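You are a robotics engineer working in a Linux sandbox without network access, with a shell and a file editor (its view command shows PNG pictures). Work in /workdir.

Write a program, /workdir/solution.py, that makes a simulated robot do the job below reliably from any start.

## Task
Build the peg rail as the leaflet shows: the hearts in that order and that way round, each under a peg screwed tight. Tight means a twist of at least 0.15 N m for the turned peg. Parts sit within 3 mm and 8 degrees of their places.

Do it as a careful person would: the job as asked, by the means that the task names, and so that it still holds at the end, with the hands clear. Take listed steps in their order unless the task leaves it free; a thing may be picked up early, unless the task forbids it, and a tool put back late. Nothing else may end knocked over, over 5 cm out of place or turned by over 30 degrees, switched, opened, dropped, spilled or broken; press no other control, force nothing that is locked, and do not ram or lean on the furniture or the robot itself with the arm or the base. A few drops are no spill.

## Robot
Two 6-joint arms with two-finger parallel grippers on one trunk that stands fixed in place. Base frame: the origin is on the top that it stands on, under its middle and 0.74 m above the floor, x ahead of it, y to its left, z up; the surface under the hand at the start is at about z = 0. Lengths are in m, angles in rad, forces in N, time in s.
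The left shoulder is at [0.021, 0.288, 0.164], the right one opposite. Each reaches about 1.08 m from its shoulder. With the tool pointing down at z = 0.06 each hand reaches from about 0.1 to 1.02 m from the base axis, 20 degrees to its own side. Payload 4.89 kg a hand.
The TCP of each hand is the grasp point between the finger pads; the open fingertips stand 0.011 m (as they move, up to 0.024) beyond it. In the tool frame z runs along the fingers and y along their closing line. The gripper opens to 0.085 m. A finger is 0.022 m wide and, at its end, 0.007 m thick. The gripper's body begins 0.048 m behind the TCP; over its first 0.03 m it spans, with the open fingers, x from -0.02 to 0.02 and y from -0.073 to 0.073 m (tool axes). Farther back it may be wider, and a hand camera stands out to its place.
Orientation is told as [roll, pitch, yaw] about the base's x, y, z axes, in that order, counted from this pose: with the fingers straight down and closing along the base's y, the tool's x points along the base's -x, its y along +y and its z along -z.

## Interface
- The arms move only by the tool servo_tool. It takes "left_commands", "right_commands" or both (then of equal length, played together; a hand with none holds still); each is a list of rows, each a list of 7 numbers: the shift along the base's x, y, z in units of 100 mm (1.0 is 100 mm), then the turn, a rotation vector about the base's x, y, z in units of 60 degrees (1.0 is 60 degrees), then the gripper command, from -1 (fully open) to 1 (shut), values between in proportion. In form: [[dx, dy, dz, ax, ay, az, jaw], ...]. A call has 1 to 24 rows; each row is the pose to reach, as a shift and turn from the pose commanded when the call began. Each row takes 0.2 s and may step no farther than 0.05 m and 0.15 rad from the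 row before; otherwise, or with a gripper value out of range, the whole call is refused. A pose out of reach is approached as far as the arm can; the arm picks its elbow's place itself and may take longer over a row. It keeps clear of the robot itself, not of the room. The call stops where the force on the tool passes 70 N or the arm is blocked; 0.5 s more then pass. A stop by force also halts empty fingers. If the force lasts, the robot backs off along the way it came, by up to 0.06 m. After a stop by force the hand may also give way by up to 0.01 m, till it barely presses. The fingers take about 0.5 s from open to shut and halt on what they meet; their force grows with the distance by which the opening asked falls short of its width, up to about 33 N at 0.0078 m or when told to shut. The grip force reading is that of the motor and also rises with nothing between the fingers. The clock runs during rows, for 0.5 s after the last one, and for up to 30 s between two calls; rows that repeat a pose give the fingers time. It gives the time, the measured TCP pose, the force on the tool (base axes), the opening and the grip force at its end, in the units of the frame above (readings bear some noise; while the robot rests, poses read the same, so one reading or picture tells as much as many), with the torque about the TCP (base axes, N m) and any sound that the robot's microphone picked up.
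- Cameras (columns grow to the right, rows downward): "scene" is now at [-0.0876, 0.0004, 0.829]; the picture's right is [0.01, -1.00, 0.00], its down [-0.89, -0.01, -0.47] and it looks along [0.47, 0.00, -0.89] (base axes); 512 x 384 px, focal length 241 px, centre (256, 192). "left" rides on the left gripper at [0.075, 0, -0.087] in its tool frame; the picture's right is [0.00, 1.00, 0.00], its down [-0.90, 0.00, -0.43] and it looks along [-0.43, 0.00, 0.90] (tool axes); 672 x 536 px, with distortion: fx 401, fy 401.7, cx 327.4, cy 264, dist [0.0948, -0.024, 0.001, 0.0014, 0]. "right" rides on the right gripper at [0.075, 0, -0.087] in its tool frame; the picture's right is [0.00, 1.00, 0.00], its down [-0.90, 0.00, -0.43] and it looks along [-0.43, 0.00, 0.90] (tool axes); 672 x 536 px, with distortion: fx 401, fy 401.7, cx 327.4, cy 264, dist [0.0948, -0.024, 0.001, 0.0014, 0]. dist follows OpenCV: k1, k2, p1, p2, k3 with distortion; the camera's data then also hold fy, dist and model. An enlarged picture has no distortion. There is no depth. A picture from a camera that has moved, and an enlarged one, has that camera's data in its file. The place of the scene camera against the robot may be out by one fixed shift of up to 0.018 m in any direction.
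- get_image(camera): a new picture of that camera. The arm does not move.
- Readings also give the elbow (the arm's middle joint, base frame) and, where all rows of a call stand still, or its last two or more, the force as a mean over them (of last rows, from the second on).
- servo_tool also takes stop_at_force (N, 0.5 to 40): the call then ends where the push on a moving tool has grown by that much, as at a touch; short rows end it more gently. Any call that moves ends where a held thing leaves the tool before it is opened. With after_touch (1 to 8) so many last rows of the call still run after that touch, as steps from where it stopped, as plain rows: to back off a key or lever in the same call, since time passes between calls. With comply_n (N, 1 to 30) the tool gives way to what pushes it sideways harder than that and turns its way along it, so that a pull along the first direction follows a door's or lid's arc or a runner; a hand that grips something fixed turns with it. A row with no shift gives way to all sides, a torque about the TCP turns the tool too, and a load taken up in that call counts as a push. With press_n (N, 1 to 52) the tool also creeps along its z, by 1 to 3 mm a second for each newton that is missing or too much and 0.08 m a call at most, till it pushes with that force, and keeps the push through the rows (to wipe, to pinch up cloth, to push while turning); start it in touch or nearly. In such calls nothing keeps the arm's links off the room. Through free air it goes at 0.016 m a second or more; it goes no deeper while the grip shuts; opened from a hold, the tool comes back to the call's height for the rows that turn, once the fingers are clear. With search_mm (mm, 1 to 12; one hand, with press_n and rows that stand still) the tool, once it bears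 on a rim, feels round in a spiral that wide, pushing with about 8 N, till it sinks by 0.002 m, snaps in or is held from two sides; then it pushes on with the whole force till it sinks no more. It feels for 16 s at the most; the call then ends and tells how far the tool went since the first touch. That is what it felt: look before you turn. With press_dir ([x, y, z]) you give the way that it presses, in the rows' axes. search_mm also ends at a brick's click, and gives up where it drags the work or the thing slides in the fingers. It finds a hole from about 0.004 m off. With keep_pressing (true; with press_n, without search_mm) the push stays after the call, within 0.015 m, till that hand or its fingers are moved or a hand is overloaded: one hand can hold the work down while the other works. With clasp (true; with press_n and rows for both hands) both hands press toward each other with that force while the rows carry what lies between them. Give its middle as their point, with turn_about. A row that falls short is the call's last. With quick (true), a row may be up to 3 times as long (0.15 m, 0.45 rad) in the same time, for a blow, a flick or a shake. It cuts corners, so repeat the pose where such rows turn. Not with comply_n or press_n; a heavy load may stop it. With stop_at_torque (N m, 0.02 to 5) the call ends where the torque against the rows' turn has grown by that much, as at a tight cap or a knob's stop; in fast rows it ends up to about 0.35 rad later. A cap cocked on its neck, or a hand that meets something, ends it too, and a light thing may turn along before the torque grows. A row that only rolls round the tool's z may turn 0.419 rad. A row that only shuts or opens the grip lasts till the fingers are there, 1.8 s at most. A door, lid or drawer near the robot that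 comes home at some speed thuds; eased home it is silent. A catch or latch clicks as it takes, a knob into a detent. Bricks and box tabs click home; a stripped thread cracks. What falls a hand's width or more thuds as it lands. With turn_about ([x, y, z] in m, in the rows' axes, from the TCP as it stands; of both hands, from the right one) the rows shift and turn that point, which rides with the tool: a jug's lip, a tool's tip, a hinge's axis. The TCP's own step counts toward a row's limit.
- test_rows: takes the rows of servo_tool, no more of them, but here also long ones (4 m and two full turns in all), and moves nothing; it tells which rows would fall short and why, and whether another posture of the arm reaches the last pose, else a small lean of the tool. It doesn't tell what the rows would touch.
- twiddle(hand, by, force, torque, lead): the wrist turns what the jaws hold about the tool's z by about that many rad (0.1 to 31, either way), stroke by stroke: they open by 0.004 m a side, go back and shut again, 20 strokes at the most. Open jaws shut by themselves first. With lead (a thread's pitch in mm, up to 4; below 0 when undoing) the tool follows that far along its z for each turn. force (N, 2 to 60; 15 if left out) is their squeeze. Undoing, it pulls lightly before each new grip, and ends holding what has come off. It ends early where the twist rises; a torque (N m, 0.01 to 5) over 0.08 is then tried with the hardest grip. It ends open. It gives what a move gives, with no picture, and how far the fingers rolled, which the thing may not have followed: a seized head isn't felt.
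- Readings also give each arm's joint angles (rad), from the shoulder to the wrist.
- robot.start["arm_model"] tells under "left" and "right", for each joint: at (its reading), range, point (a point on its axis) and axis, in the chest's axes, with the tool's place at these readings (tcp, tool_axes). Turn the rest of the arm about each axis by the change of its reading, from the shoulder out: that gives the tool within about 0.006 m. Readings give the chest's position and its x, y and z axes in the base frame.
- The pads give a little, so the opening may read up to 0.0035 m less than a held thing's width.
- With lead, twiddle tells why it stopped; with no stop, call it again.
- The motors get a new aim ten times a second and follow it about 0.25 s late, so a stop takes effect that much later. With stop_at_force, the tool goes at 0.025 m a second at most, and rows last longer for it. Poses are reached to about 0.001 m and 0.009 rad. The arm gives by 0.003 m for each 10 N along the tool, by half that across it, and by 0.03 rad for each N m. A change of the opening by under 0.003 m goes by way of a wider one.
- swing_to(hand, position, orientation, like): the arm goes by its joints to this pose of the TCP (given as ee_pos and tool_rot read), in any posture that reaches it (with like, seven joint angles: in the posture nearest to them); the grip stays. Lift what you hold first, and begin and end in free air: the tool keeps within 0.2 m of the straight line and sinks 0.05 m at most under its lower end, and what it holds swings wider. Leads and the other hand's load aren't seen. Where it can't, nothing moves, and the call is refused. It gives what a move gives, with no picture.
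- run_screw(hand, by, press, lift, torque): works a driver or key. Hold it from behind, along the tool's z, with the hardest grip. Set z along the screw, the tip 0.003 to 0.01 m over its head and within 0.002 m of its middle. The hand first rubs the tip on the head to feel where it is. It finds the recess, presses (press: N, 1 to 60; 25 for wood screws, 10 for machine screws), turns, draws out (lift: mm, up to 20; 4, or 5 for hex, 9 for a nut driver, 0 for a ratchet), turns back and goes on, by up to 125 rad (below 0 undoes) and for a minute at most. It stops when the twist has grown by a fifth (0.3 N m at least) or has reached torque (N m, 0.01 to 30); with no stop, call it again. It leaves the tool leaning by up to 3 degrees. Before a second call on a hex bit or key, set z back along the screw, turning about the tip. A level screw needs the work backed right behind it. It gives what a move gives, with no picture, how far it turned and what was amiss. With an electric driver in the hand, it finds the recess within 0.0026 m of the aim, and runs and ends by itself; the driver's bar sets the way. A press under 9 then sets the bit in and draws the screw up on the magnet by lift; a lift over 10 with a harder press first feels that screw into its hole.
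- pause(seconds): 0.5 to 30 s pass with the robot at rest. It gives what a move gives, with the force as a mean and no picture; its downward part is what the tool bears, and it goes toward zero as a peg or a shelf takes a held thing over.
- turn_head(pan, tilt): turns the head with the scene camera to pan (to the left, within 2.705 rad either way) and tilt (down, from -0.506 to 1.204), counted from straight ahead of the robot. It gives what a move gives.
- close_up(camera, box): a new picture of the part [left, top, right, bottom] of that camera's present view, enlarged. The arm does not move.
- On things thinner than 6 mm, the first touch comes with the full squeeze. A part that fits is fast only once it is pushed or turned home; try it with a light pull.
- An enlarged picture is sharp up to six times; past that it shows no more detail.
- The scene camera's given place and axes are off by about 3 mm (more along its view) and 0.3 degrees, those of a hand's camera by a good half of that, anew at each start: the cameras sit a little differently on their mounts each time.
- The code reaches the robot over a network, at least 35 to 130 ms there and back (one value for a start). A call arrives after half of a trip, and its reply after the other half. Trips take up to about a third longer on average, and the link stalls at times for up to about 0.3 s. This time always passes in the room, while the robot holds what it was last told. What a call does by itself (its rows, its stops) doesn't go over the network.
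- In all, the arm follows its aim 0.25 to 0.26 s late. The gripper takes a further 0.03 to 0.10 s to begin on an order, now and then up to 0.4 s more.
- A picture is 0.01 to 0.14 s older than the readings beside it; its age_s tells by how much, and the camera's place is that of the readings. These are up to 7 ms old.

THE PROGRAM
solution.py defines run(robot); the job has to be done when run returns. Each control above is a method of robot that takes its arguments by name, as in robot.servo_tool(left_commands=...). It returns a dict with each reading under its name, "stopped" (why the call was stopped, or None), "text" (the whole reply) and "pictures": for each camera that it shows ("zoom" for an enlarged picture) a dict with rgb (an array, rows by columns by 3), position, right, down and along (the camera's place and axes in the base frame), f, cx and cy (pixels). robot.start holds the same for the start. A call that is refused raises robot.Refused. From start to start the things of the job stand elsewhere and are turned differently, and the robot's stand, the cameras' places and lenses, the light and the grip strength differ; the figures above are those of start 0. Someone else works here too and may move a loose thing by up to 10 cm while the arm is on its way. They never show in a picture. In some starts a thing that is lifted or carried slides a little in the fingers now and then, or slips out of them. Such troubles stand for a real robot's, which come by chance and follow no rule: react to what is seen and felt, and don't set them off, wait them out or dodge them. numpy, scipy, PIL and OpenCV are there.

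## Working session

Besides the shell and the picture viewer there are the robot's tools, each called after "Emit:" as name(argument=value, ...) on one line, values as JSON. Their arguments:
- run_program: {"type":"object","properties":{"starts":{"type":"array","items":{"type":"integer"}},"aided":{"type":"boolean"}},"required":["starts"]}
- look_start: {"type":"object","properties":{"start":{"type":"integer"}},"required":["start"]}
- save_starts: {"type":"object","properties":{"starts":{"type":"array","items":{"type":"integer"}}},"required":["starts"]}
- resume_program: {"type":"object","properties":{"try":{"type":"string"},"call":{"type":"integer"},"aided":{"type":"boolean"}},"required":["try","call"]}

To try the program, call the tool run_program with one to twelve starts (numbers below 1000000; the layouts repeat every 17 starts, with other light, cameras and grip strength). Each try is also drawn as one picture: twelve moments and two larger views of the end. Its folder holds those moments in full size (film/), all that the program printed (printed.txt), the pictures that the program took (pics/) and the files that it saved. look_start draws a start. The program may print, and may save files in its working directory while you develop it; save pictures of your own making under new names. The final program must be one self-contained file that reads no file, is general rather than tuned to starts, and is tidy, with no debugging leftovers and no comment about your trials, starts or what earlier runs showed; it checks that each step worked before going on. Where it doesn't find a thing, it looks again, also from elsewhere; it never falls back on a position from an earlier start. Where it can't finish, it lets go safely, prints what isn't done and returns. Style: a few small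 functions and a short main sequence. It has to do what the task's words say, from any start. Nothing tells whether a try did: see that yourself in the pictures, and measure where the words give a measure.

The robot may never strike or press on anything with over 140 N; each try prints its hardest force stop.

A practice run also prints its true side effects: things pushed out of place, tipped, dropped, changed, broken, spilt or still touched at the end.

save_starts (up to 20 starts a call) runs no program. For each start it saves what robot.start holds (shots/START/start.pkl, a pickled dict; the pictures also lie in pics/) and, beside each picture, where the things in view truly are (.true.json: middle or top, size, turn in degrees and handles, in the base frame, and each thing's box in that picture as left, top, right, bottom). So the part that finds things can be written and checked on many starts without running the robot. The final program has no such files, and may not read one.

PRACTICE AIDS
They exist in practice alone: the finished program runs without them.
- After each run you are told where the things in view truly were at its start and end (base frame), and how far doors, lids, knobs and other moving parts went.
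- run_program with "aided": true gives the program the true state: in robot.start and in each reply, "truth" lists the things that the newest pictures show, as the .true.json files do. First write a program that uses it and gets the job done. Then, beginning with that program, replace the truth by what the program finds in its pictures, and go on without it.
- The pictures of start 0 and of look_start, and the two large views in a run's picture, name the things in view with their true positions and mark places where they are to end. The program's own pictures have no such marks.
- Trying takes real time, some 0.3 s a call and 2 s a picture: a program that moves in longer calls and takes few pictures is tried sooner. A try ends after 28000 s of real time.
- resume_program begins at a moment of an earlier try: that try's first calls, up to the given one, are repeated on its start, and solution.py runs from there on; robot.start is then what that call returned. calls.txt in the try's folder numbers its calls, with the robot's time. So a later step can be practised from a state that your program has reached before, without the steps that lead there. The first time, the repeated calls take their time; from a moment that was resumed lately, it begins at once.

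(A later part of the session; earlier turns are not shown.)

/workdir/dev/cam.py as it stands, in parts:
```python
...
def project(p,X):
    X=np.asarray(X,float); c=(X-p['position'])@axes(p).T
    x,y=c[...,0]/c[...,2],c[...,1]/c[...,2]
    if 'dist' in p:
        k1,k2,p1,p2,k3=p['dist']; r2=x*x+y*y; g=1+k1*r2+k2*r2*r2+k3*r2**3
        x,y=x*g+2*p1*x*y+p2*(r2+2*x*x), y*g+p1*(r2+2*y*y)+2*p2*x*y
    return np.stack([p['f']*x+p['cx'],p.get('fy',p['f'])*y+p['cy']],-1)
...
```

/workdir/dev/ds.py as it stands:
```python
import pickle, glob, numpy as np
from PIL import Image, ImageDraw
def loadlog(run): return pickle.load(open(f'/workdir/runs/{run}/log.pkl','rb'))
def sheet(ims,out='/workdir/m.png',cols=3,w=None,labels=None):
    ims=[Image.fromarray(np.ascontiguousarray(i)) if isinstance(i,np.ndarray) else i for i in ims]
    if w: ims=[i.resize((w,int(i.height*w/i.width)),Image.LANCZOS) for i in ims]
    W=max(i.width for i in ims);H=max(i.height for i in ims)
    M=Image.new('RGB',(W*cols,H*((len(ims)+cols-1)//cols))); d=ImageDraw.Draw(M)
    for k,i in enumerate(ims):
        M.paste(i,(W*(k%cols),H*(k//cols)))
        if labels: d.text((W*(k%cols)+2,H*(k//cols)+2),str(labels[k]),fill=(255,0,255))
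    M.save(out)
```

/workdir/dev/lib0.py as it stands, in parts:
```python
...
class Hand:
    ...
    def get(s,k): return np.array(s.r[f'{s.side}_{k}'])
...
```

```bash
cd /workdir; f=$(ls -d runs/*start10 | tail -1)/reach.txt; sed -n '1p;2p;6p;9p;12p;45p' $f | cut -c1-900
```

```text
(0.226, -0.385) 0.043 -150 {'stopped': None, 'text': "right hand would fall short: row 3 (row 3: the arm would meet the robot's body; short by 0.049 m and 0.0 rad; no clear posture reaches the last pose from here; it does with the tool turned by [-0.14, 0.227, 0.0] rad about the base axes)", 'right hand would fall short': "row 3 (row 3: the arm would meet the robot's body; short by 0.049 m and 0.0 rad; no clear posture reaches the last pose from here; it does with the tool turned by [-0.14, 0.227, 0.0] rad about the base axes)"}
(0.226, -0.385) 0.043 -120 {'stopped': None, 'text': "right hand would fall short: row 3 (row 3: the arm would meet the robot's body; short by 0.064 m and 0.0 rad; no clear posture reaches the last pose from here; it does with the tool turned by [-0.07, 0.244, 0.0] rad about the base axes)", 'right hand would fall short': "row 3 (row 3: the arm would meet the robot's body; short by 0.064 m and 0.0 rad; no clear posture reaches the last pose from here; it does with the tool turned by [-0.07, 0.244, 0.0] rad about the base axes)"}
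(0.226, -0.385) 0.043 0 {'stopped': None, 'text': "right hand would fall short: row 3 (row 3: the arm would meet the robot's body; short by 0.072 m and 0.0 rad; no clear posture reaches the last pose from here; it does with the tool turned by [-0.367, 0.367, 0.0] rad about the base axes)", 'right hand would fall short': "row 3 (row 3: the arm would meet the robot's body; short by 0.072 m and 0.0 rad; no clear posture reaches the last pose from here; it does with the tool turned by [-0.367, 0.367, 0.0] rad about the base axes)"}
(0.226, -0.385) 0.043 90 {'stopped': None, 'text': "right hand would fall short: row 3 (row 3: the arm would meet the robot's body; short by 0.056 m and 0.0 rad; no clear posture reaches the last pose from here; it does with the tool turned by [-0.262, 0.0, 0.0] rad about the base axes)", 'right hand would fall short': "row 3 (row 3: the arm would meet the robot's body; short by 0.056 m and 0.0 rad; no clear posture reaches the last pose from here; it does with the tool turned by [-0.262, 0.0, 0.0] rad about the base axes)"}
(0.226, -0.385) 0.043 180 {'stopped': None, 'text': 'right hand would fall short: row 2, 3 (row 2: joint 6 at its end (1 is at the shoulder); short by 0.001 m and 0.122 rad; no clear posture reaches the last pose from here; it does with the tool turned by [-0.262, 0.0, 0.0] rad about the base axes)', 'right hand would fall short': 'row 2, 3 (row 2: joint 6 at its end (1 is at the shoulder); short by 0.001 m and 0.122 rad; no clear posture reaches the last pose from here; it does with the tool turned by [-0.262, 0.0, 0.0] rad about the base axes)'}
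(0.226, -0.385) 0.17 0 {'stopped': None, 'text': "right hand would fall short: row 3 (row 3: the arm would meet the robot's body; short by 0.012 m and 0.0 rad; no clear posture reaches the last pose from here; it does with the tool turned by [-0.262, 0.0, 0.0] rad about the base axes)", 'right hand would fall short': "row 3 (row 3: the arm would meet the robot's body; short by 0.012 m and 0.0 rad; no clear posture reaches the last pose from here; it does with the tool turned by [-0.262, 0.0, 0.0] rad about the base axes)"}
```

```bash
cd /workdir; python3 - <<'E'
import re,collections
T=collections.OrderedDict()
for l in open('runs/010_start10/reach.txt'):
    m=re.match(r'(\(.*?\)) (\S+) (\S+) (.*)',l); d=eval(m[4])
    t=d['text']
    if 'short' in t:
        s=re.search(r'short by ([\d.]+) m',t)[1]; lean=re.search(r'turned by (\[.*?\])',t)
        import numpy as np
        c=f"{float(s)*1000:3.0f}{'j' if 'joint' in t else 'b'}/{np.degrees(np.linalg.norm(eval(lean[1]))) if lean else -1:2.0f}"
    else: c='   ok  '; ok=d
    T.setdefault((m[1],m[2]),[]).append(c)
print(' '*24,' '.join(f'{y:7d}' for y in range(-150,211,30)))
for k,v in T.items(): print(f'{k[0]:17s} {k[1]:6s}',' '.join(v))
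print(ok)
E
grep -o 'another posture[^)]*\|a clear posture[^)]*\|; [a-z ]*posture[^;)]*' runs/010_start10/reach.txt | sed 's/[-0-9.]\+/N/g' | sort | uniq -c
```

```text
                            -150    -120     -90     -60     -30       0      30      60      90     120     150     180     210
(0.226, -0.385)   0.043   49b/15  64b/15  57b/15  58b/30  78b/30  72b/30  49b/15  61b/15  56b/15  41b/15  48j/15   1j/15   1j/15
(0.226, -0.385)   0.077   46b/15  61b/15  53b/15  47b/30  62b/30  56b/16  46b/15  59b/15  53b/16  35b/15  44j/15   1j/16   1j/15
(0.226, -0.385)   0.12    39b/15  49b/15  44b/15  29b/15  38b/15  29b/15  39b/15  49b/15  44b/15  19b/15  39j/15   1j/15   1j/15
(0.226, -0.385)   0.17    25b/15  31b/15  25b/15    ok      ok    12b/15  25b/15  30b/15  24b/15    ok    35j/-1   1j/15   1j/15
(0.215, -0.4)     0.043   69b/15  85b/30  76b/15  76b/30  92b/30  86b/30  70b/30  82b/30  75b/15  60b/15  74j/15   1j/15   1j/15
(0.215, -0.4)     0.077   65b/30  78b/30  72b/16  64b/30  75b/30  67b/15  65b/30  75b/30  70b/16  51b/15  67j/15   1j/16   1j/30
(0.215, -0.4)     0.12    55b/30  65b/30  59b/16  43b/30  52b/30  36b/16  57b/30  64b/30  58b/16  32b/15  59j/15   1j/15   1j/30
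(0.215, -0.4)     0.17    42b/30  47b/30  40b/15  16b/15  15b/15  29b/15  42b/30  45b/30  39b/16  16b/15  54j/15   1j/15   1j/30
(0.229, -0.306)   0.043   22b/15  22b/15  22b/15  23b/15  35b/15  45b/15  21b/15  22b/15  20b/16  22b/15  22b/15   1j/16   1j/15
(0.229, -0.306)   0.077     ok     7b/15  11b/15    ok    21b/15  28b/15    ok     5b/15   9b/15    ok      ok     1j/-1   1j/-1
(0.229, -0.306)   0.12      ok     9b/15  12b/15    ok     6b/15   9b/15    ok     9b/15  11b/16    ok      ok     1j/-1   1j/-1
(0.229, -0.306)   0.17      ok      ok      ok      ok      ok      ok      ok      ok      ok      ok      ok     1j/-1   1j/-1
(0.221, -0.273)   0.043   14b/15  14b/15  14b/15  15b/15  14b/15  28b/15  14b/15  14b/15  13b/15  14b/15  14b/15   1j/15   1j/15
(0.221, -0.273)   0.077     ok      ok      ok      ok      ok    15b/15    ok      ok      ok      ok      ok     1j/-1   1j/-1
(0.221, -0.273)   0.12      ok      ok      ok      ok      ok      ok      ok      ok      ok      ok      ok     1j/-1   1j/-1
(0.221, -0.273)   0.17      ok      ok      ok      ok      ok      ok      ok      ok      ok      ok      ok     1j/-1   1j/-1
(0.22, -0.2)      0.043     ok      ok      ok      ok      ok      ok      ok      ok      ok      ok      ok     1j/-1   1j/-1
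(0.22, -0.2)      0.077     ok      ok      ok      ok      ok      ok      ok      ok      ok      ok      ok     1j/-1   1j/-1
(0.22, -0.2)      0.12      ok      ok      ok      ok      ok      ok      ok      ok      ok      ok      ok     1j/-1   1j/-1
(0.22, -0.2)      0.17      ok      ok      ok      ok      ok      ok      ok      ok      ok      ok      ok     1j/-1   1j/-1
{'stopped': None, 'text': 'every row is in reach', 'every row is in reach': ''}
     42 ; another posture of the arm reaches the last pose
    278 ; no clear posture reaches the last pose from here
```

```bash
cd /workdir; cat >> dev/ds.py <<'E'
RUNS=sorted(p.split('/')[-2] for p in glob.glob('/workdir/runs/00[89]_*/log.pkl'))
def things(log):
    T={}
    for l in log:
        for t in l['truth'] or []:
            if 'centre' in t: T[(t['name'],tuple(t['centre']))]=t
    return list(T.values())
E
python3 - <<'E'
import sys; sys.path.insert(0,'dev')
from ds import *; from cam import *
import collections
np.set_printoptions(precision=2,suppress=True)
S=collections.defaultdict(list); W=[]
def patch(p,X):
    uv=project(p,X); u,v=uv.round().astype(int)
    if not(3<u<668 and 3<v<320): return None
    return p['rgb'][v-1:v+2,u-1:u+2].reshape(-1,3).mean(0)
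for run in RUNS:
    log=loadlog(run); T=things(log); rail=np.array([t for t in T if t['name']=='white rail'][0]['centre'])
    white={}
    for l in log:
        if l['tag']=='mid': white[l['camera']]=np.mean([patch(l['pic'],rail+[0.02,d,0]) for d in (-.1,0,.1)],0)
    W.append([*white['left'],*white['right']])
    for l in log:
        if l['tag'].split()[0] in('survey','mid','hover'):
            w=white[l['camera']]
            def add(n,X):
                c=patch(l['pic'],X)
                if c is not None:
                    c=c/w; S[n].append(cv2.cvtColor(np.float32(c)[None,None],cv2.COLOR_RGB2HSV)[0,0])
            for t in T:
                c=np.array(t['centre'])
                if 'heart' in t['name']:
                    a=np.radians(t['yaw'])
                    for sx in(-1,1): add(t['name'],c+[sx*.013*np.cos(a)-.01*np.sin(a),sx*.013*np.sin(a)+.01*np.cos(a),.005])
                if 'turned' in t['name']: add('peg',c+[0,0,.02])
            for d in np.arange(-.3,.3,.05): add('board',rail+[0.18,d,-.017])
print(np.array(W).round())
for k,v in S.items():
    v=np.array(v); 
    if 'red' in k: v[:,0]=(v[:,0]+180)%360
    print(k,len(v)); print(np.percentile(v,[0,2,10,50,90,98,100],axis=0).T)
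E
```

```text
[[141. 137. 123. 152. 150. 137.]
 [135. 139. 139. 117. 120. 119.]
 [195. 190. 181. 164. 160. 154.]
 [168. 170. 175. 150. 155. 160.]
 [165. 167. 164. 142. 148. 147.]
 [192. 191. 185. 195. 193. 179.]
 [145. 148. 146. 180. 179. 176.]
 [216. 206. 197. 203. 197. 188.]
 [146. 146. 140. 154. 149. 140.]
 [152. 144. 136. 165. 158. 158.]
 [194. 177. 160. 157. 154. 142.]
 [217. 216. 198. 233. 227. 204.]
 [207. 207. 197. 206. 201. 190.]
 [149. 149. 143. 176. 169. 158.]]
red rail heart 142
[[ 46.12 173.25 173.64 174.28 175.26 212.76 215.33]
 [  0.38   0.43   0.67   0.69   0.7    0.71   0.72]
 [  0.43   0.56   0.61   0.75   0.9    0.96   0.97]]
teal rail heart 154
[[ 29.92  31.6  184.36 185.59 186.56 186.91 187.23]
 [  0.16   0.41   0.56   0.58   0.59   0.6    0.61]
 [  0.3    0.47   0.56   0.68   0.77   0.84   0.87]]
purple rail heart 142
[[ 29.73  31.93 270.48 272.09 273.14 273.89 274.42]
 [  0.35   0.39   0.42   0.43   0.44   0.45   0.47]
 [  0.37   0.4    0.48   0.6    0.67   0.77   1.01]]
peg 252
[[ 24.11  27.94  29.14  30.67  32.67  33.53 253.42]
 [  0.01   0.35   0.38   0.43   0.47   0.49   0.51]
 [  0.48   0.58   0.67   0.89   1.06   1.17   1.3 ]]
yellow rail heart 143
[[ 30.62  32.51  43.73  45.08  45.76  46.25 184.12]
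 [  0.01   0.38   0.67   0.68   0.71   0.72   0.73]
 [  0.47   0.6    0.78   0.98   1.13   1.26   1.28]]
board 423
[[18.53 30.61 31.27 32.54 34.21 35.16 35.66]
 [ 0.07  0.37  0.38  0.41  0.46  0.47  0.49]
 [ 0.29  0.6   0.72  0.83  0.91  0.95  0.97]]
```

```bash
cd /workdir; ls; ls dev runs; cat dev/cam.py dev/ds.py dev/lib0.py; nproc; free -g; python3 -c "import cv2, scipy, numpy; print(cv2.__version__, scipy.__version__, numpy.__version__)"
```

```text
dev
m.png
m1.png
m2.png
mont.py
pics
runs
shots
solution.py
start0
dev:
cam.py
ds.py
lib0.py

runs:
002_start0
003_start0
004_start0
005_start0
006_start0
007_start0
008_start1
008_start5
008_start9
009_start10
009_start11
009_start12
009_start14
009_start16
009_start2
009_start3
009_start4
009_start6
009_start7
009_start8
010_start10
import numpy as np, cv2, json
from PIL import Image
def load(p):
    p=p.replace('.png','')
    d=json.load(open(p+'.json'))
    for k in ['position','right','down','along','dist']:
        if k in d: d[k]=np.array(d[k],float)
    d['rgb']=np.array(Image.open(p+'.png').convert('RGB'))
    return d
def axes(p): return np.array([p['right'],p['down'],p['along']])
def K(p): return np.array([[p['f'],0,p['cx']],[0,p.get('fy',p['f']),p['cy']],[0,0,1]])
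def project(p,X):
    X=np.asarray(X,float); c=(X-p['position'])@axes(p).T
    x,y=c[...,0]/c[...,2],c[...,1]/c[...,2]
    if 'dist' in p:
        k1,k2,p1,p2,k3=p['dist']; r2=x*x+y*y; g=1+k1*r2+k2*r2*r2+k3*r2**3
        x,y=x*g+2*p1*x*y+p2*(r2+2*x*x), y*g+p1*(r2+2*y*y)+2*p2*x*y
    return np.stack([p['f']*x+p['cx'],p.get('fy',p['f'])*y+p['cy']],-1)
def ray(p,uv):
    uv=np.asarray(uv,float).reshape(-1,1,2)
    n=cv2.undistortPoints(uv,K(p),p.get('dist',np.zeros(5))).reshape(-1,2)
    return np.c_[n,np.ones(len(n))]@axes(p)
def onplane(p,uv,z):
    d=ray(p,uv); return p['position']+d*((z-p['position'][2])/d[:,2])[:,None]
def tri(ps,uvs):
    A=np.zeros((3,3));b=np.zeros(3)
    for p,uv in zip(ps,uvs):
        d=ray(p,uv)[0];d/=np.linalg.norm(d);M=np.eye(3)-np.outer(d,d);A+=M;b+=M@p['position']
    return np.linalg.solve(A,b)
def rectify(p,c,z,half,res):
    g=np.arange(-half,half,res)+res/2
    X=np.stack([c[0]-g[:,None]+0*g[None,:],c[1]-g[None,:]+0*g[:,None],z+0*g[:,None]*g[None,:]],-1)
    uv=project(p,X).astype(np.float32)
    return cv2.remap(p['rgb'],uv[...,0]-0.5,uv[...,1]-0.5,cv2.INTER_LINEAR)
import pickle, glob, numpy as np
from PIL import Image, ImageDraw
def loadlog(run): return pickle.load(open(f'/workdir/runs/{run}/log.pkl','rb'))
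def sheet(ims,out='/workdir/m.png',cols=3,w=None,labels=None):
    ims=[Image.fromarray(np.ascontiguousarray(i)) if isinstance(i,np.ndarray) else i for i in ims]
    if w: ims=[i.resize((w,int(i.height*w/i.width)),Image.LANCZOS) for i in ims]
    W=max(i.width for i in ims);H=max(i.height for i in ims)
    M=Image.new('RGB',(W*cols,H*((len(ims)+cols-1)//cols))); d=ImageDraw.Draw(M)
    for k,i in enumerate(ims):
        M.paste(i,(W*(k%cols),H*(k//cols)))
        if labels: d.text((W*(k%cols)+2,H*(k//cols)+2),str(labels[k]),fill=(255,0,255))
    M.save(out)
RUNS=sorted(p.split('/')[-2] for p in glob.glob('/workdir/runs/00[89]_*/log.pkl'))
def things(log):
    T={}
    for l in log:
        for t in l['truth'] or []:
            if 'centre' in t: T[(t['name'],tuple(t['centre']))]=t
    return list(T.values())
import numpy as np, cv2, pickle
from scipy.spatial.transform import Rotation as Rot
DOWN = np.diag([-1.0, 1.0, -1.0])
def Rz(a): return Rot.from_rotvec([0,0,a]).as_matrix()
def Ry(a): return Rot.from_rotvec([0,a,0]).as_matrix()
def Rx(a): return Rot.from_rotvec([a,0,0]).as_matrix()
class Hand:
    def __init__(s, robot, side, st):
        s.robot, s.side, s.st = robot, side, st
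        s.jaw = -1.0
    @property
    def r(s): return s.st['r']
    def get(s,k): return np.array(s.r[f'{s.side}_{k}'])
    @property
    def pos(s): return s.get('ee_pos')
    @property
    def R(s): return Rot.from_euler('xyz', s.get('tool_rot')).as_matrix()
    def call(s, name, **k):
        r = getattr(s.robot, name)(**k)
        if 'left_ee_pos' in r: s.st['r'] = r
        return r
    def rows(s, p=None, R=None, jaw=None, step=0.04, n=1, yaw=None):
        d = np.zeros(3) if p is None else np.array(p) - s.pos
        w = np.zeros(3) if R is None else Rot.from_matrix(R @ s.R.T).as_rotvec()
        if jaw is not None: s.jaw = jaw
        n = int(max(n, np.ceil(np.linalg.norm(d)/step), np.ceil(np.linalg.norm(w)/0.14)))
        return [[*(d*k/n*10), *(w*k/n/(np.pi/3)), s.jaw] for k in range(1, n+1)]
    def move(s, p=None, R=None, jaw=None, step=0.04, n=1, **k):
        rows = s.rows(p,R,jaw,step,n)
        while len(rows) > 24:
            s.call('servo_tool', **{s.side+'_commands': [list(map(float,x)) for x in rows[:22]]}, **k)
            rows = s.rows(p,R,jaw,step,1)
        return s.call('servo_tool', **{s.side+'_commands': [list(map(float,x)) for x in rows]}, **k)
    def show(s, tag=''):
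        print(tag, 't',s.r['t'],'pos', s.pos, 'rot', s.get('tool_rot'), 'F', s.get('ft_force'), 'T', s.get('wrist_torque'), 'w', s.get('grip_width'), 'gf', s.get('gripper_force'), 'stop', s.r['stopped'])
def jaw_for(w): return float(np.clip(1 - 2*w/0.085, -1, 1))
def truth(r, name):
    t = r['truth']
    if isinstance(t, dict): t = t.get('things', t)
    return [x for x in t if name in x['name']]
2
               total        used        free      shared  buff/cache   available
Mem:               3           0           3           0           0           3
Swap:              0           0           0
4.12.0 1.16.1 2.3.5
```

View /workdir/start0/pics/000_scene.png

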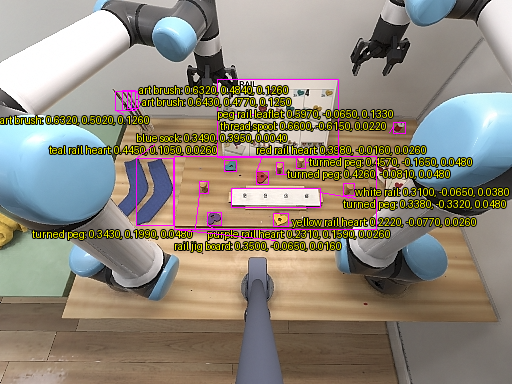

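```bash
cd /workdir/dev; cat > v.py <<'E'
from ds import *
log=loadlog('009_start2')
for i,l in enumerate(log): print(i,l['tag'],l['camera'],l['pic']['rgb'].shape,np.round(l['pic']['position'],3), [k for k in l['pic']])
print(log[0]['truth'])
sheet([l['pic']['rgb'] for l in log[:9]],cols=3,w=560,labels=[l['tag']+' '+l['camera'] for l in log[:9]])
E
python3 v.py | cut -c1-2500
```

```text
0 survey left (536, 672, 3) [0.247 0.215 0.386] ['position', 'right', 'down', 'along', 'f', 'cx', 'cy', 'fy', 'dist', 'model', 'age_s', 'rgb']
1 survey right (536, 672, 3) [ 0.244 -0.147  0.387] ['position', 'right', 'down', 'along', 'f', 'cx', 'cy', 'fy', 'dist', 'model', 'age_s', 'rgb']
2 mid left (536, 672, 3) [0.244 0.038 0.411] ['position', 'right', 'down', 'along', 'f', 'cx', 'cy', 'fy', 'dist', 'model', 'age_s', 'rgb']
3 leaflet left (536, 672, 3) [0.296 0.037 0.325] ['position', 'right', 'down', 'along', 'f', 'cx', 'cy', 'fy', 'dist', 'model', 'age_s', 'rgb']
4 leafzoom left (538, 672, 3) [0.296 0.037 0.325] ['position', 'right', 'down', 'along', 'f', 'cx', 'cy', 'age_s', 'rgb']
5 calib left (536, 672, 3) [0.235 0.035 0.198] ['position', 'right', 'down', 'along', 'f', 'cx', 'cy', 'fy', 'dist', 'model', 'age_s', 'rgb']
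6 calib left (536, 672, 3) [ 0.285 -0.035  0.196] ['position', 'right', 'down', 'along', 'f', 'cx', 'cy', 'fy', 'dist', 'model', 'age_s', 'rgb']
7 calib left (536, 672, 3) [0.283 0.105 0.197] ['position', 'right', 'down', 'along', 'f', 'cx', 'cy', 'fy', 'dist', 'model', 'age_s', 'rgb']
8 studzoom left (538, 672, 3) [0.283 0.105 0.197] ['position', 'right', 'down', 'along', 'f', 'cx', 'cy', 'age_s', 'rgb']
9 hover red rail heart left (536, 672, 3) [0.364 0.105 0.219] ['position', 'right', 'down', 'along', 'f', 'cx', 'cy', 'fy', 'dist', 'model', 'age_s', 'rgb']
10 hover purple rail heart left (536, 672, 3) [0.406 0.364 0.217] ['position', 'right', 'down', 'along', 'f', 'cx', 'cy', 'fy', 'dist', 'model', 'age_s', 'rgb']
11 hover turned peg left (536, 672, 3) [0.338 0.021 0.217] ['position', 'right', 'down', 'along', 'f', 'cx', 'cy', 'fy', 'dist', 'model', 'age_s', 'rgb']
12 hover turned peg left (536, 672, 3) [ 0.189 -0.266  0.219] ['position', 'right', 'down', 'along', 'f', 'cx', 'cy', 'fy', 'dist', 'model', 'age_s', 'rgb']
13 mid right (536, 672, 3) [0.244 0.035 0.405] ['position', 'right', 'down', 'along', 'f', 'cx', 'cy', 'fy', 'dist', 'model', 'age_s', 'rgb']
14 leaflet right (536, 672, 3) [0.295 0.037 0.325] ['position', 'right', 'down', 'along', 'f', 'cx', 'cy', 'fy', 'dist', 'model', 'age_s', 'rgb']
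15 leafzoom right (538, 672, 3) [0.295 0.037 0.325] ['position', 'right', 'down', 'along', 'f', 'cx', 'cy', 'age_s', 'rgb']
16 calib right (536, 672, 3) [0.236 0.035 0.198] ['position', 'right', 'down', 'along', 'f', 'cx', 'cy', 'fy', 'dist', 'model', 'age_s', 'rgb']
17 calib right (536, 672, 3) [ 0.283 -0.037  0.196] ['position', 'right', 'down', 'along', 'f', 'cx', 'cy', 'fy', 'dist', 'model', 'age_s', 'rgb']
18 calib right (536, 672, 3) [0.283 0.104 0.197] ['position', 'right', 'down', 'along', 'f', 'cx', 'cy', 'fy', 'dist', 'model', 'age_s', 'rgb']
19 studzoom right (538, 672, 3) [0.283 0.104 0.197] ['position', 'right', 'down', 'along', 'f', 'cx', 'cy', 'age_s', 'rgb']
20 hover teal rail heart right (536, 672, 3) [0.183 0.285 0.216] ['position', 'right', 'down', 'along', 'f', 'cx', 'cy', 'fy', 'dist', 'model', 'age_s', 'rgb']
21 hover yellow rail heart right (536, 672, 3) [ 0.393 -0.239  0.22 ] ['position', 'right', 'down', 'along', 'f', 'cx', 'cy', 'fy', 'dist', 'model', 'age_s', 'rgb']
22 hover turned peg right (536, 672, 3) [0.153 0.19  0.215] ['position', 'right', 'down', 'along', 'f', 'cx', 'cy', 'fy', 'dist', 'model', 'age_s', 'rgb']
23 hover turned peg right (536, 672, 3) [ 0.346 -0.13   0.219] ['position', 'right', 'down', 'along', 'f', 'cx', 'cy', 'fy', 'dist', 'model', 'age_s', 'rgb']
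[{'name': 'red rail heart', 'centre': [0.439, 0.105, 0.026], 'size': [0.052, 0.044, 0.01], 'yaw': 43.0, 'tilt': 0, 'foot_top_z': [0.021, 0.031]}, {'name': 'teal rail heart', 'centre': [0.254, 0.307, 0.026], 'size': [0.052, 0.044, 0.01], 'yaw': 177.0, 'tilt': 0, 'foot_top_z': [0.021, 0.031]}, {'name': 'yellow rail heart', 'centre': [0.469, -0.237, 0.026], 'size': [0.052, 0.044, 0.01], 'yaw': 46.0, 'tilt': 0, 'foot_top_z': [0.021, 0.031]}, {'name': 'purple rail heart', 'centre': [0.478, 0.364, 0.026], 'size': [0.052, 0.044, 0.01], 'yaw': -10.0, 'tilt': 0, 'foot_top_z': [0.021, 0.031]}, {'name': 'turned peg', 'centre': [0.228, 0.185, 0.048], 'size': [0.027, 0.027, 0.054], 'yaw': -127.0, 'tilt': 0, 'foot_top_z': [0.021, 0.075]}, {'name': 'turned peg', 'centre': [0.415, 0.022, 0.048], 'size': [0.027, 0.027, 0.054], 'yaw': 119.0, 'tilt': 0, 'foot_top_z': [0.021, 0.075]}, {'name': 'turned peg', 'centre': [0.262, -0.267, 0.048], 'size': [0.027, 0.027, 0.054], 'yaw': 138.0, 'tilt': 0, 'foot_top_z': [0.021, 0.075]}, {'name': 'turned peg', 'centre': [0.423, -0.127, 0.048], 'size': [0.027, 0.027, 0.054], 'yaw': -9.0, 'tilt': 0, 'foot_top_z': [0.021, 0.075]}, {'name': 'white rail', 'centre': [0.31, 0.035, 0.038], 'size': [0.32, 0.072, 0.034], 'yaw': -90.0, 'tilt': 0, 'foot_top_z': [0.021, 0.056]}, {'name': 'rail jig board', 'centre': [0.35, 0.035, 0.016], 'size': [0.72, 0.3, 0.031], 'yaw': -90.0, 'tilt': 0, 'foot_top_z': [0.0, 0.031]}, {'name': 'peg rail leaflet', 'centre': [0.597, 0.035, 0.133], 'size': [0.42, 0.193, 0.265], 'yaw': -90.0, 'tilt': 0, 'foot_top_z': [0.0, 0.265]}, {'name': 'blue sock', 'centre': [0.349, 0.495, 0.004], 'corners': [[0.21, 0.536, 0.005], [0.221, 0.49, 0.006], [0.501, 0.502, 0.006], [0.474, 0.552, 0.007]], 'top_z': 0.012, 'own_corners': [[0.208, 0.532, 0.005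], [0.341, 0.429, 0.005], [0.501, 0.502, 0.006], [0.474, 0.552, 0.007]], 'lies_open': 1.0, 'neck': [0.321, 0.5, 0.001]}, {'name': 'tea towel', 'centre': [0.357, -0.45, 0.021], 'corners': [[0.261, -0.543, 0.001], [0.294, -0.584, 0.001], [0.467, -0.447, 0.01], [0.47, -0.361, 0.014]], 'top_z': 0.056, 'own_corners': [[0.47, -0.361, 0.014], [0.467, -0.447, 0.01], [0.261, -0.543, 0.001], [0.388, -0.409, 0.046]], 'lies_open': 0.21}]
```

View /workdir/m.png

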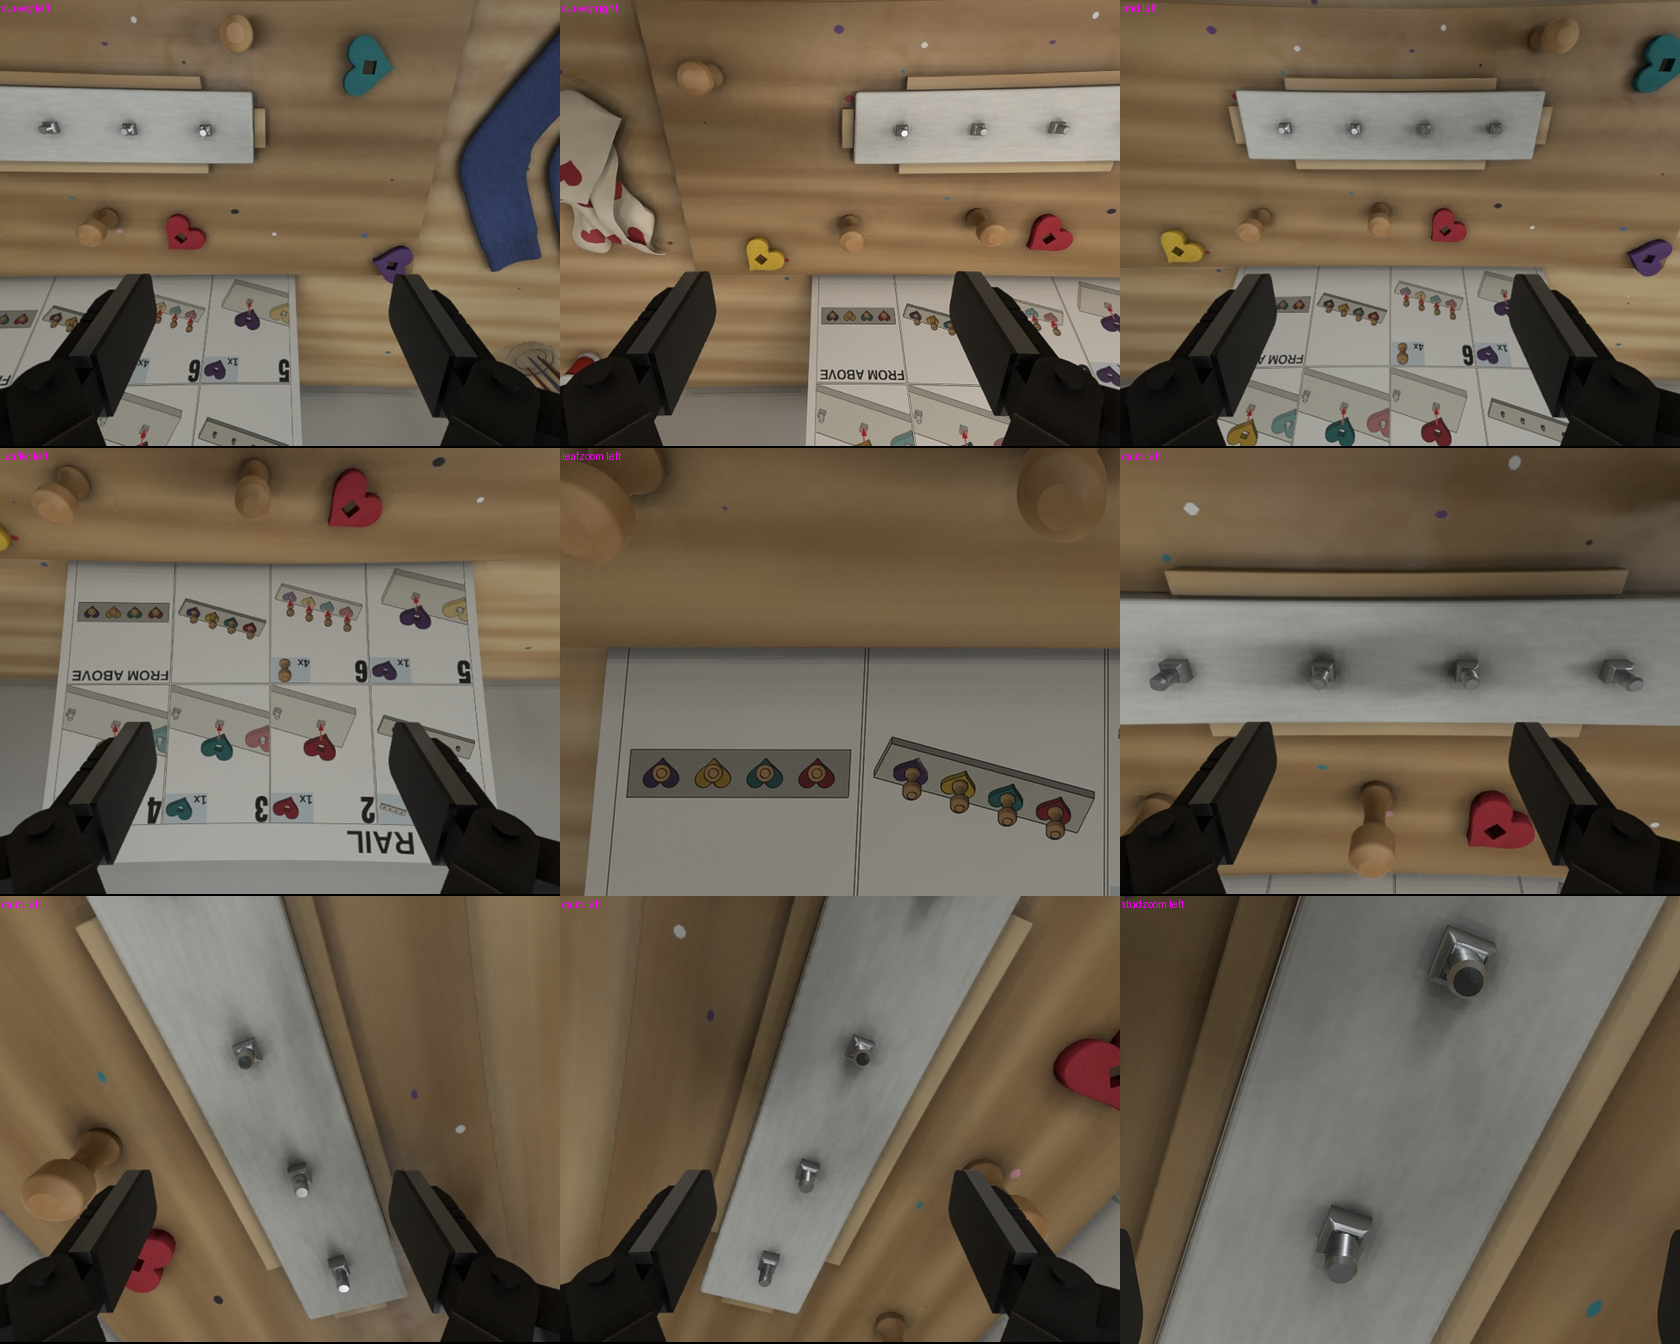

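```bash
cd /workdir/dev; cat > see.py <<'E'
import cv2
import numpy as np
from scipy.spatial.transform import Rotation

MM = 0.001
BOARD_Z, BATTEN_Z, RAIL_Z = 0.021, 0.031, 0.037
STUDS = np.array([0.1125, 0.0375, -0.0375, -0.1125])
HUES = {"red": 354, "yellow": 45, "teal": 185, "purple": 272}


def pose(position=(0, 0, 0), turn=(0, 0, 0)):
    frame = np.eye(4)
    frame[:3, :3] = Rotation.from_rotvec(turn).as_matrix()
    frame[:3, 3] = position
    return frame


def carry(frame, points):
    return np.asarray(points) @ frame[:3, :3].T + frame[:3, 3]


def unit(vectors):
    return vectors / (np.linalg.norm(vectors, axis=-1, keepdims=True) + 1e-12)


def resample(line, step):
    line = np.asarray(line, float)
    cuts = np.ceil(np.linalg.norm(np.diff(line, axis=0), axis=1) / step).astype(int)
    return np.vstack([np.linspace(a, b, n, endpoint=False) for a, b, n in zip(line, line[1:], cuts)] + [line[-1]])


def loft(outline, profile):
    """Rings (in m) of a solid: the outline, scaled at each (height, scale) of the profile (in mm)."""
    return np.array([np.c_[outline * scale, np.full(len(outline), height)] for height, scale in profile]) * MM


def rectangle(a, b, step):
    return resample([(a, b), (-a, b), (-a, -b), (a, -b), (a, b)], step)[:-1]


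def circle(n):
    t = np.linspace(0, 2 * np.pi, n, endpoint=False)
    return np.c_[np.cos(t), np.sin(t)]


HALF = np.array([(0, -22.5), (0.7, -22.3), (1.25, -21.85), (2.27, -20.17), (5.4, -16.5), (10.3, -12.0), (18.0, -5.3), (22.2, -0.65),
                 (24.85, 4.0), (25.8, 8.7), (24.85, 13.55), (22.25, 17.4), (18.0, 20.4), (13.3, 21.55), (9.2, 21.1), (5.65, 19.35), (2.65, 16.55), (1.1, 14.15), (0, 13.67)])
HEART_LINE = resample(np.vstack([HALF, HALF[-2::-1] * (-1, 1)]), 2)[:-1]
PEG_PROFILE = [(0, 11.5), (5.4, 11.5), (11.4, 7.9), (20.5, 6.8), (30.7, 7.4), (37, 13.5), (49.5, 13.5), (54, 6.5)]
HEART = [loft(HEART_LINE, [(0, 0), (0, 1), (10, 1), (10, 0)]), loft(rectangle(5.8, 5.8, 2), [(10, 1.1), (10, 1), (0, 1)])]
PEG = [loft(circle(48), [(0, 0), *resample(PEG_PROFILE, 2), (54, 0)])]
SHANK = loft(circle(32), [*resample([(8, 4), (17.5, 4), (18.7, 3)], 1), (18.7, 0)])
FOOT = loft(rectangle(5.45, 5.45, 1), [(0, 1.01), (0, 1), (6, 1), (7.5, 0.75)])
PLANK = loft(rectangle(36, 160, 4), [(-1, 1), (0, 1), (0, 0)])


def visible_edges(shape, eye):
    """Middles and spans of the shape's outlines and creases, as seen from eye (in the shape's frame)."""
    middles, spans = [], []
    for rings in shape:
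        around, up = np.roll(rings, -1, 1) - rings, np.diff(rings, axis=0)
        normal = unit(np.cross(around[1:] + around[:-1], up + np.roll(up, -1, 1)))
        front = (normal * (eye - rings[1:])).sum(-1) > 0
        sharp = (normal[1:] * normal[:-1]).sum(-1) < 0.5
        rim = (front[1:] != front[:-1]) | (front[1:] & sharp)
        side = front != np.roll(front, 1, 1)
        middles += [(rings + around / 2)[1:-1][rim], (rings[:-1] + up / 2)[side]]
        spans += [around[1:-1][rim], up[side]]
    middles, spans = np.vstack(middles), np.vstack(spans)
    rings = np.array([[*ring.mean(0), np.linalg.norm(ring - ring.mean(0), axis=1).min()] for solid in shape for ring in solid if solid.shape[1] in (32, 48)]).reshape(-1, 4)
    ray = eye - middles
    share = (rings[:, 2] - middles[:, 2:]) / ray[:, 2:]
    crossing = middles[:, None, :2] + share[..., None] * ray[:, None, :2] - rings[:, :2]
    hidden = ((share > 1e-3) & (np.linalg.norm(crossing, axis=-1) < rings[:, 3] - 0.1 * MM)).any(1)
    return middles[~hidden], spans[~hidden]


class View:
    def __init__(self, picture, mount=np.zeros(6), white=1.0):
        self.picture, self.white = picture, white
        self.rgb = picture["rgb"]
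        self.remount(mount)
        self.focal = np.array([picture["f"], picture.get("fy", picture["f"])])
        self.centre = np.array([picture["cx"], picture["cy"]]) - 0.5
        self.dist = picture.get("dist", np.zeros(5))
        self.log = np.log(cv2.GaussianBlur(self.rgb.astype(np.float32), (0, 0), 0.9) + 12)

    def remount(self, mount):
        given = pose(self.picture["position"])
        given[:3, :3] = np.transpose([self.picture[k] for k in ("right", "down", "along")])
        self.frame = given @ pose(mount[:3], mount[3:])
        self.eye = self.frame[:3, 3]

    def project(self, points):
        local = (points - self.eye) @ self.frame[:3, :3]
        depth = np.maximum(local[..., 2], 1e-3)
        x, y = np.clip(local[..., 0] / depth, -1.3, 1.3), np.clip(local[..., 1] / depth, -1.3, 1.3)
        k1, k2, p1, p2, k3 = self.dist
        r2 = x * x + y * y
        gain = 1 + r2 * (k1 + r2 * (k2 + r2 * k3))
        x, y = x * gain + 2 * p1 * x * y + p2 * (r2 + 2 * x * x), y * gain + p1 * (r2 + 2 * y * y) + 2 * p2 * x * y
        return np.stack([x, y], -1) * self.focal + self.centre

    def sample(self, image, pixels):
        return cv2.remap(image, pixels.astype(np.float32), None, cv2.INTER_LINEAR, borderMode=cv2.BORDER_CONSTANT, borderValue=(np.nan,) * 4)
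E
cat > v.py <<'E'
from ds import *
from see import *
def draw(view,shape,frame,img,s=1,o=(0,0),col=(255,0,255)):
    P,T=visible_edges(shape,carry(np.linalg.inv(frame),view.eye))
    a=(view.project(carry(frame,P-T/2))+.5-o)*s-.5; b=(view.project(carry(frame,P+T/2))+.5-o)*s-.5
    for p,q in zip(a,b): cv2.line(img,tuple((p*16).astype(int).tolist()),tuple((q*16).astype(int).tolist()),col,1,cv2.LINE_AA,4)
if __name__=='__main__':
  ims=[]
  for run in RUNS[:12]:
    log=loadlog(run)
    l=[l for l in log if l['tag']=='studzoom'][0]
    v=View(l['pic']); y0=[t for t in things(log) if t['name']=='white rail'][0]['centre'][1]
    uv=v.project(np.array([[0.31,y0+s,0.045] for s in STUDS]))
    k=np.argmin(np.linalg.norm(uv-(336,268),axis=1)); c=uv[k].astype(int)
    o=np.clip(c-70,0,None)
    ims.append(cv2.resize(v.rgb[o[1]:o[1]+140,o[0]:o[0]+140],None,fx=3,fy=3,interpolation=cv2.INTER_CUBIC))
  sheet(ims,cols=4)
E
python3 v.py
```

```text
(no output)
```

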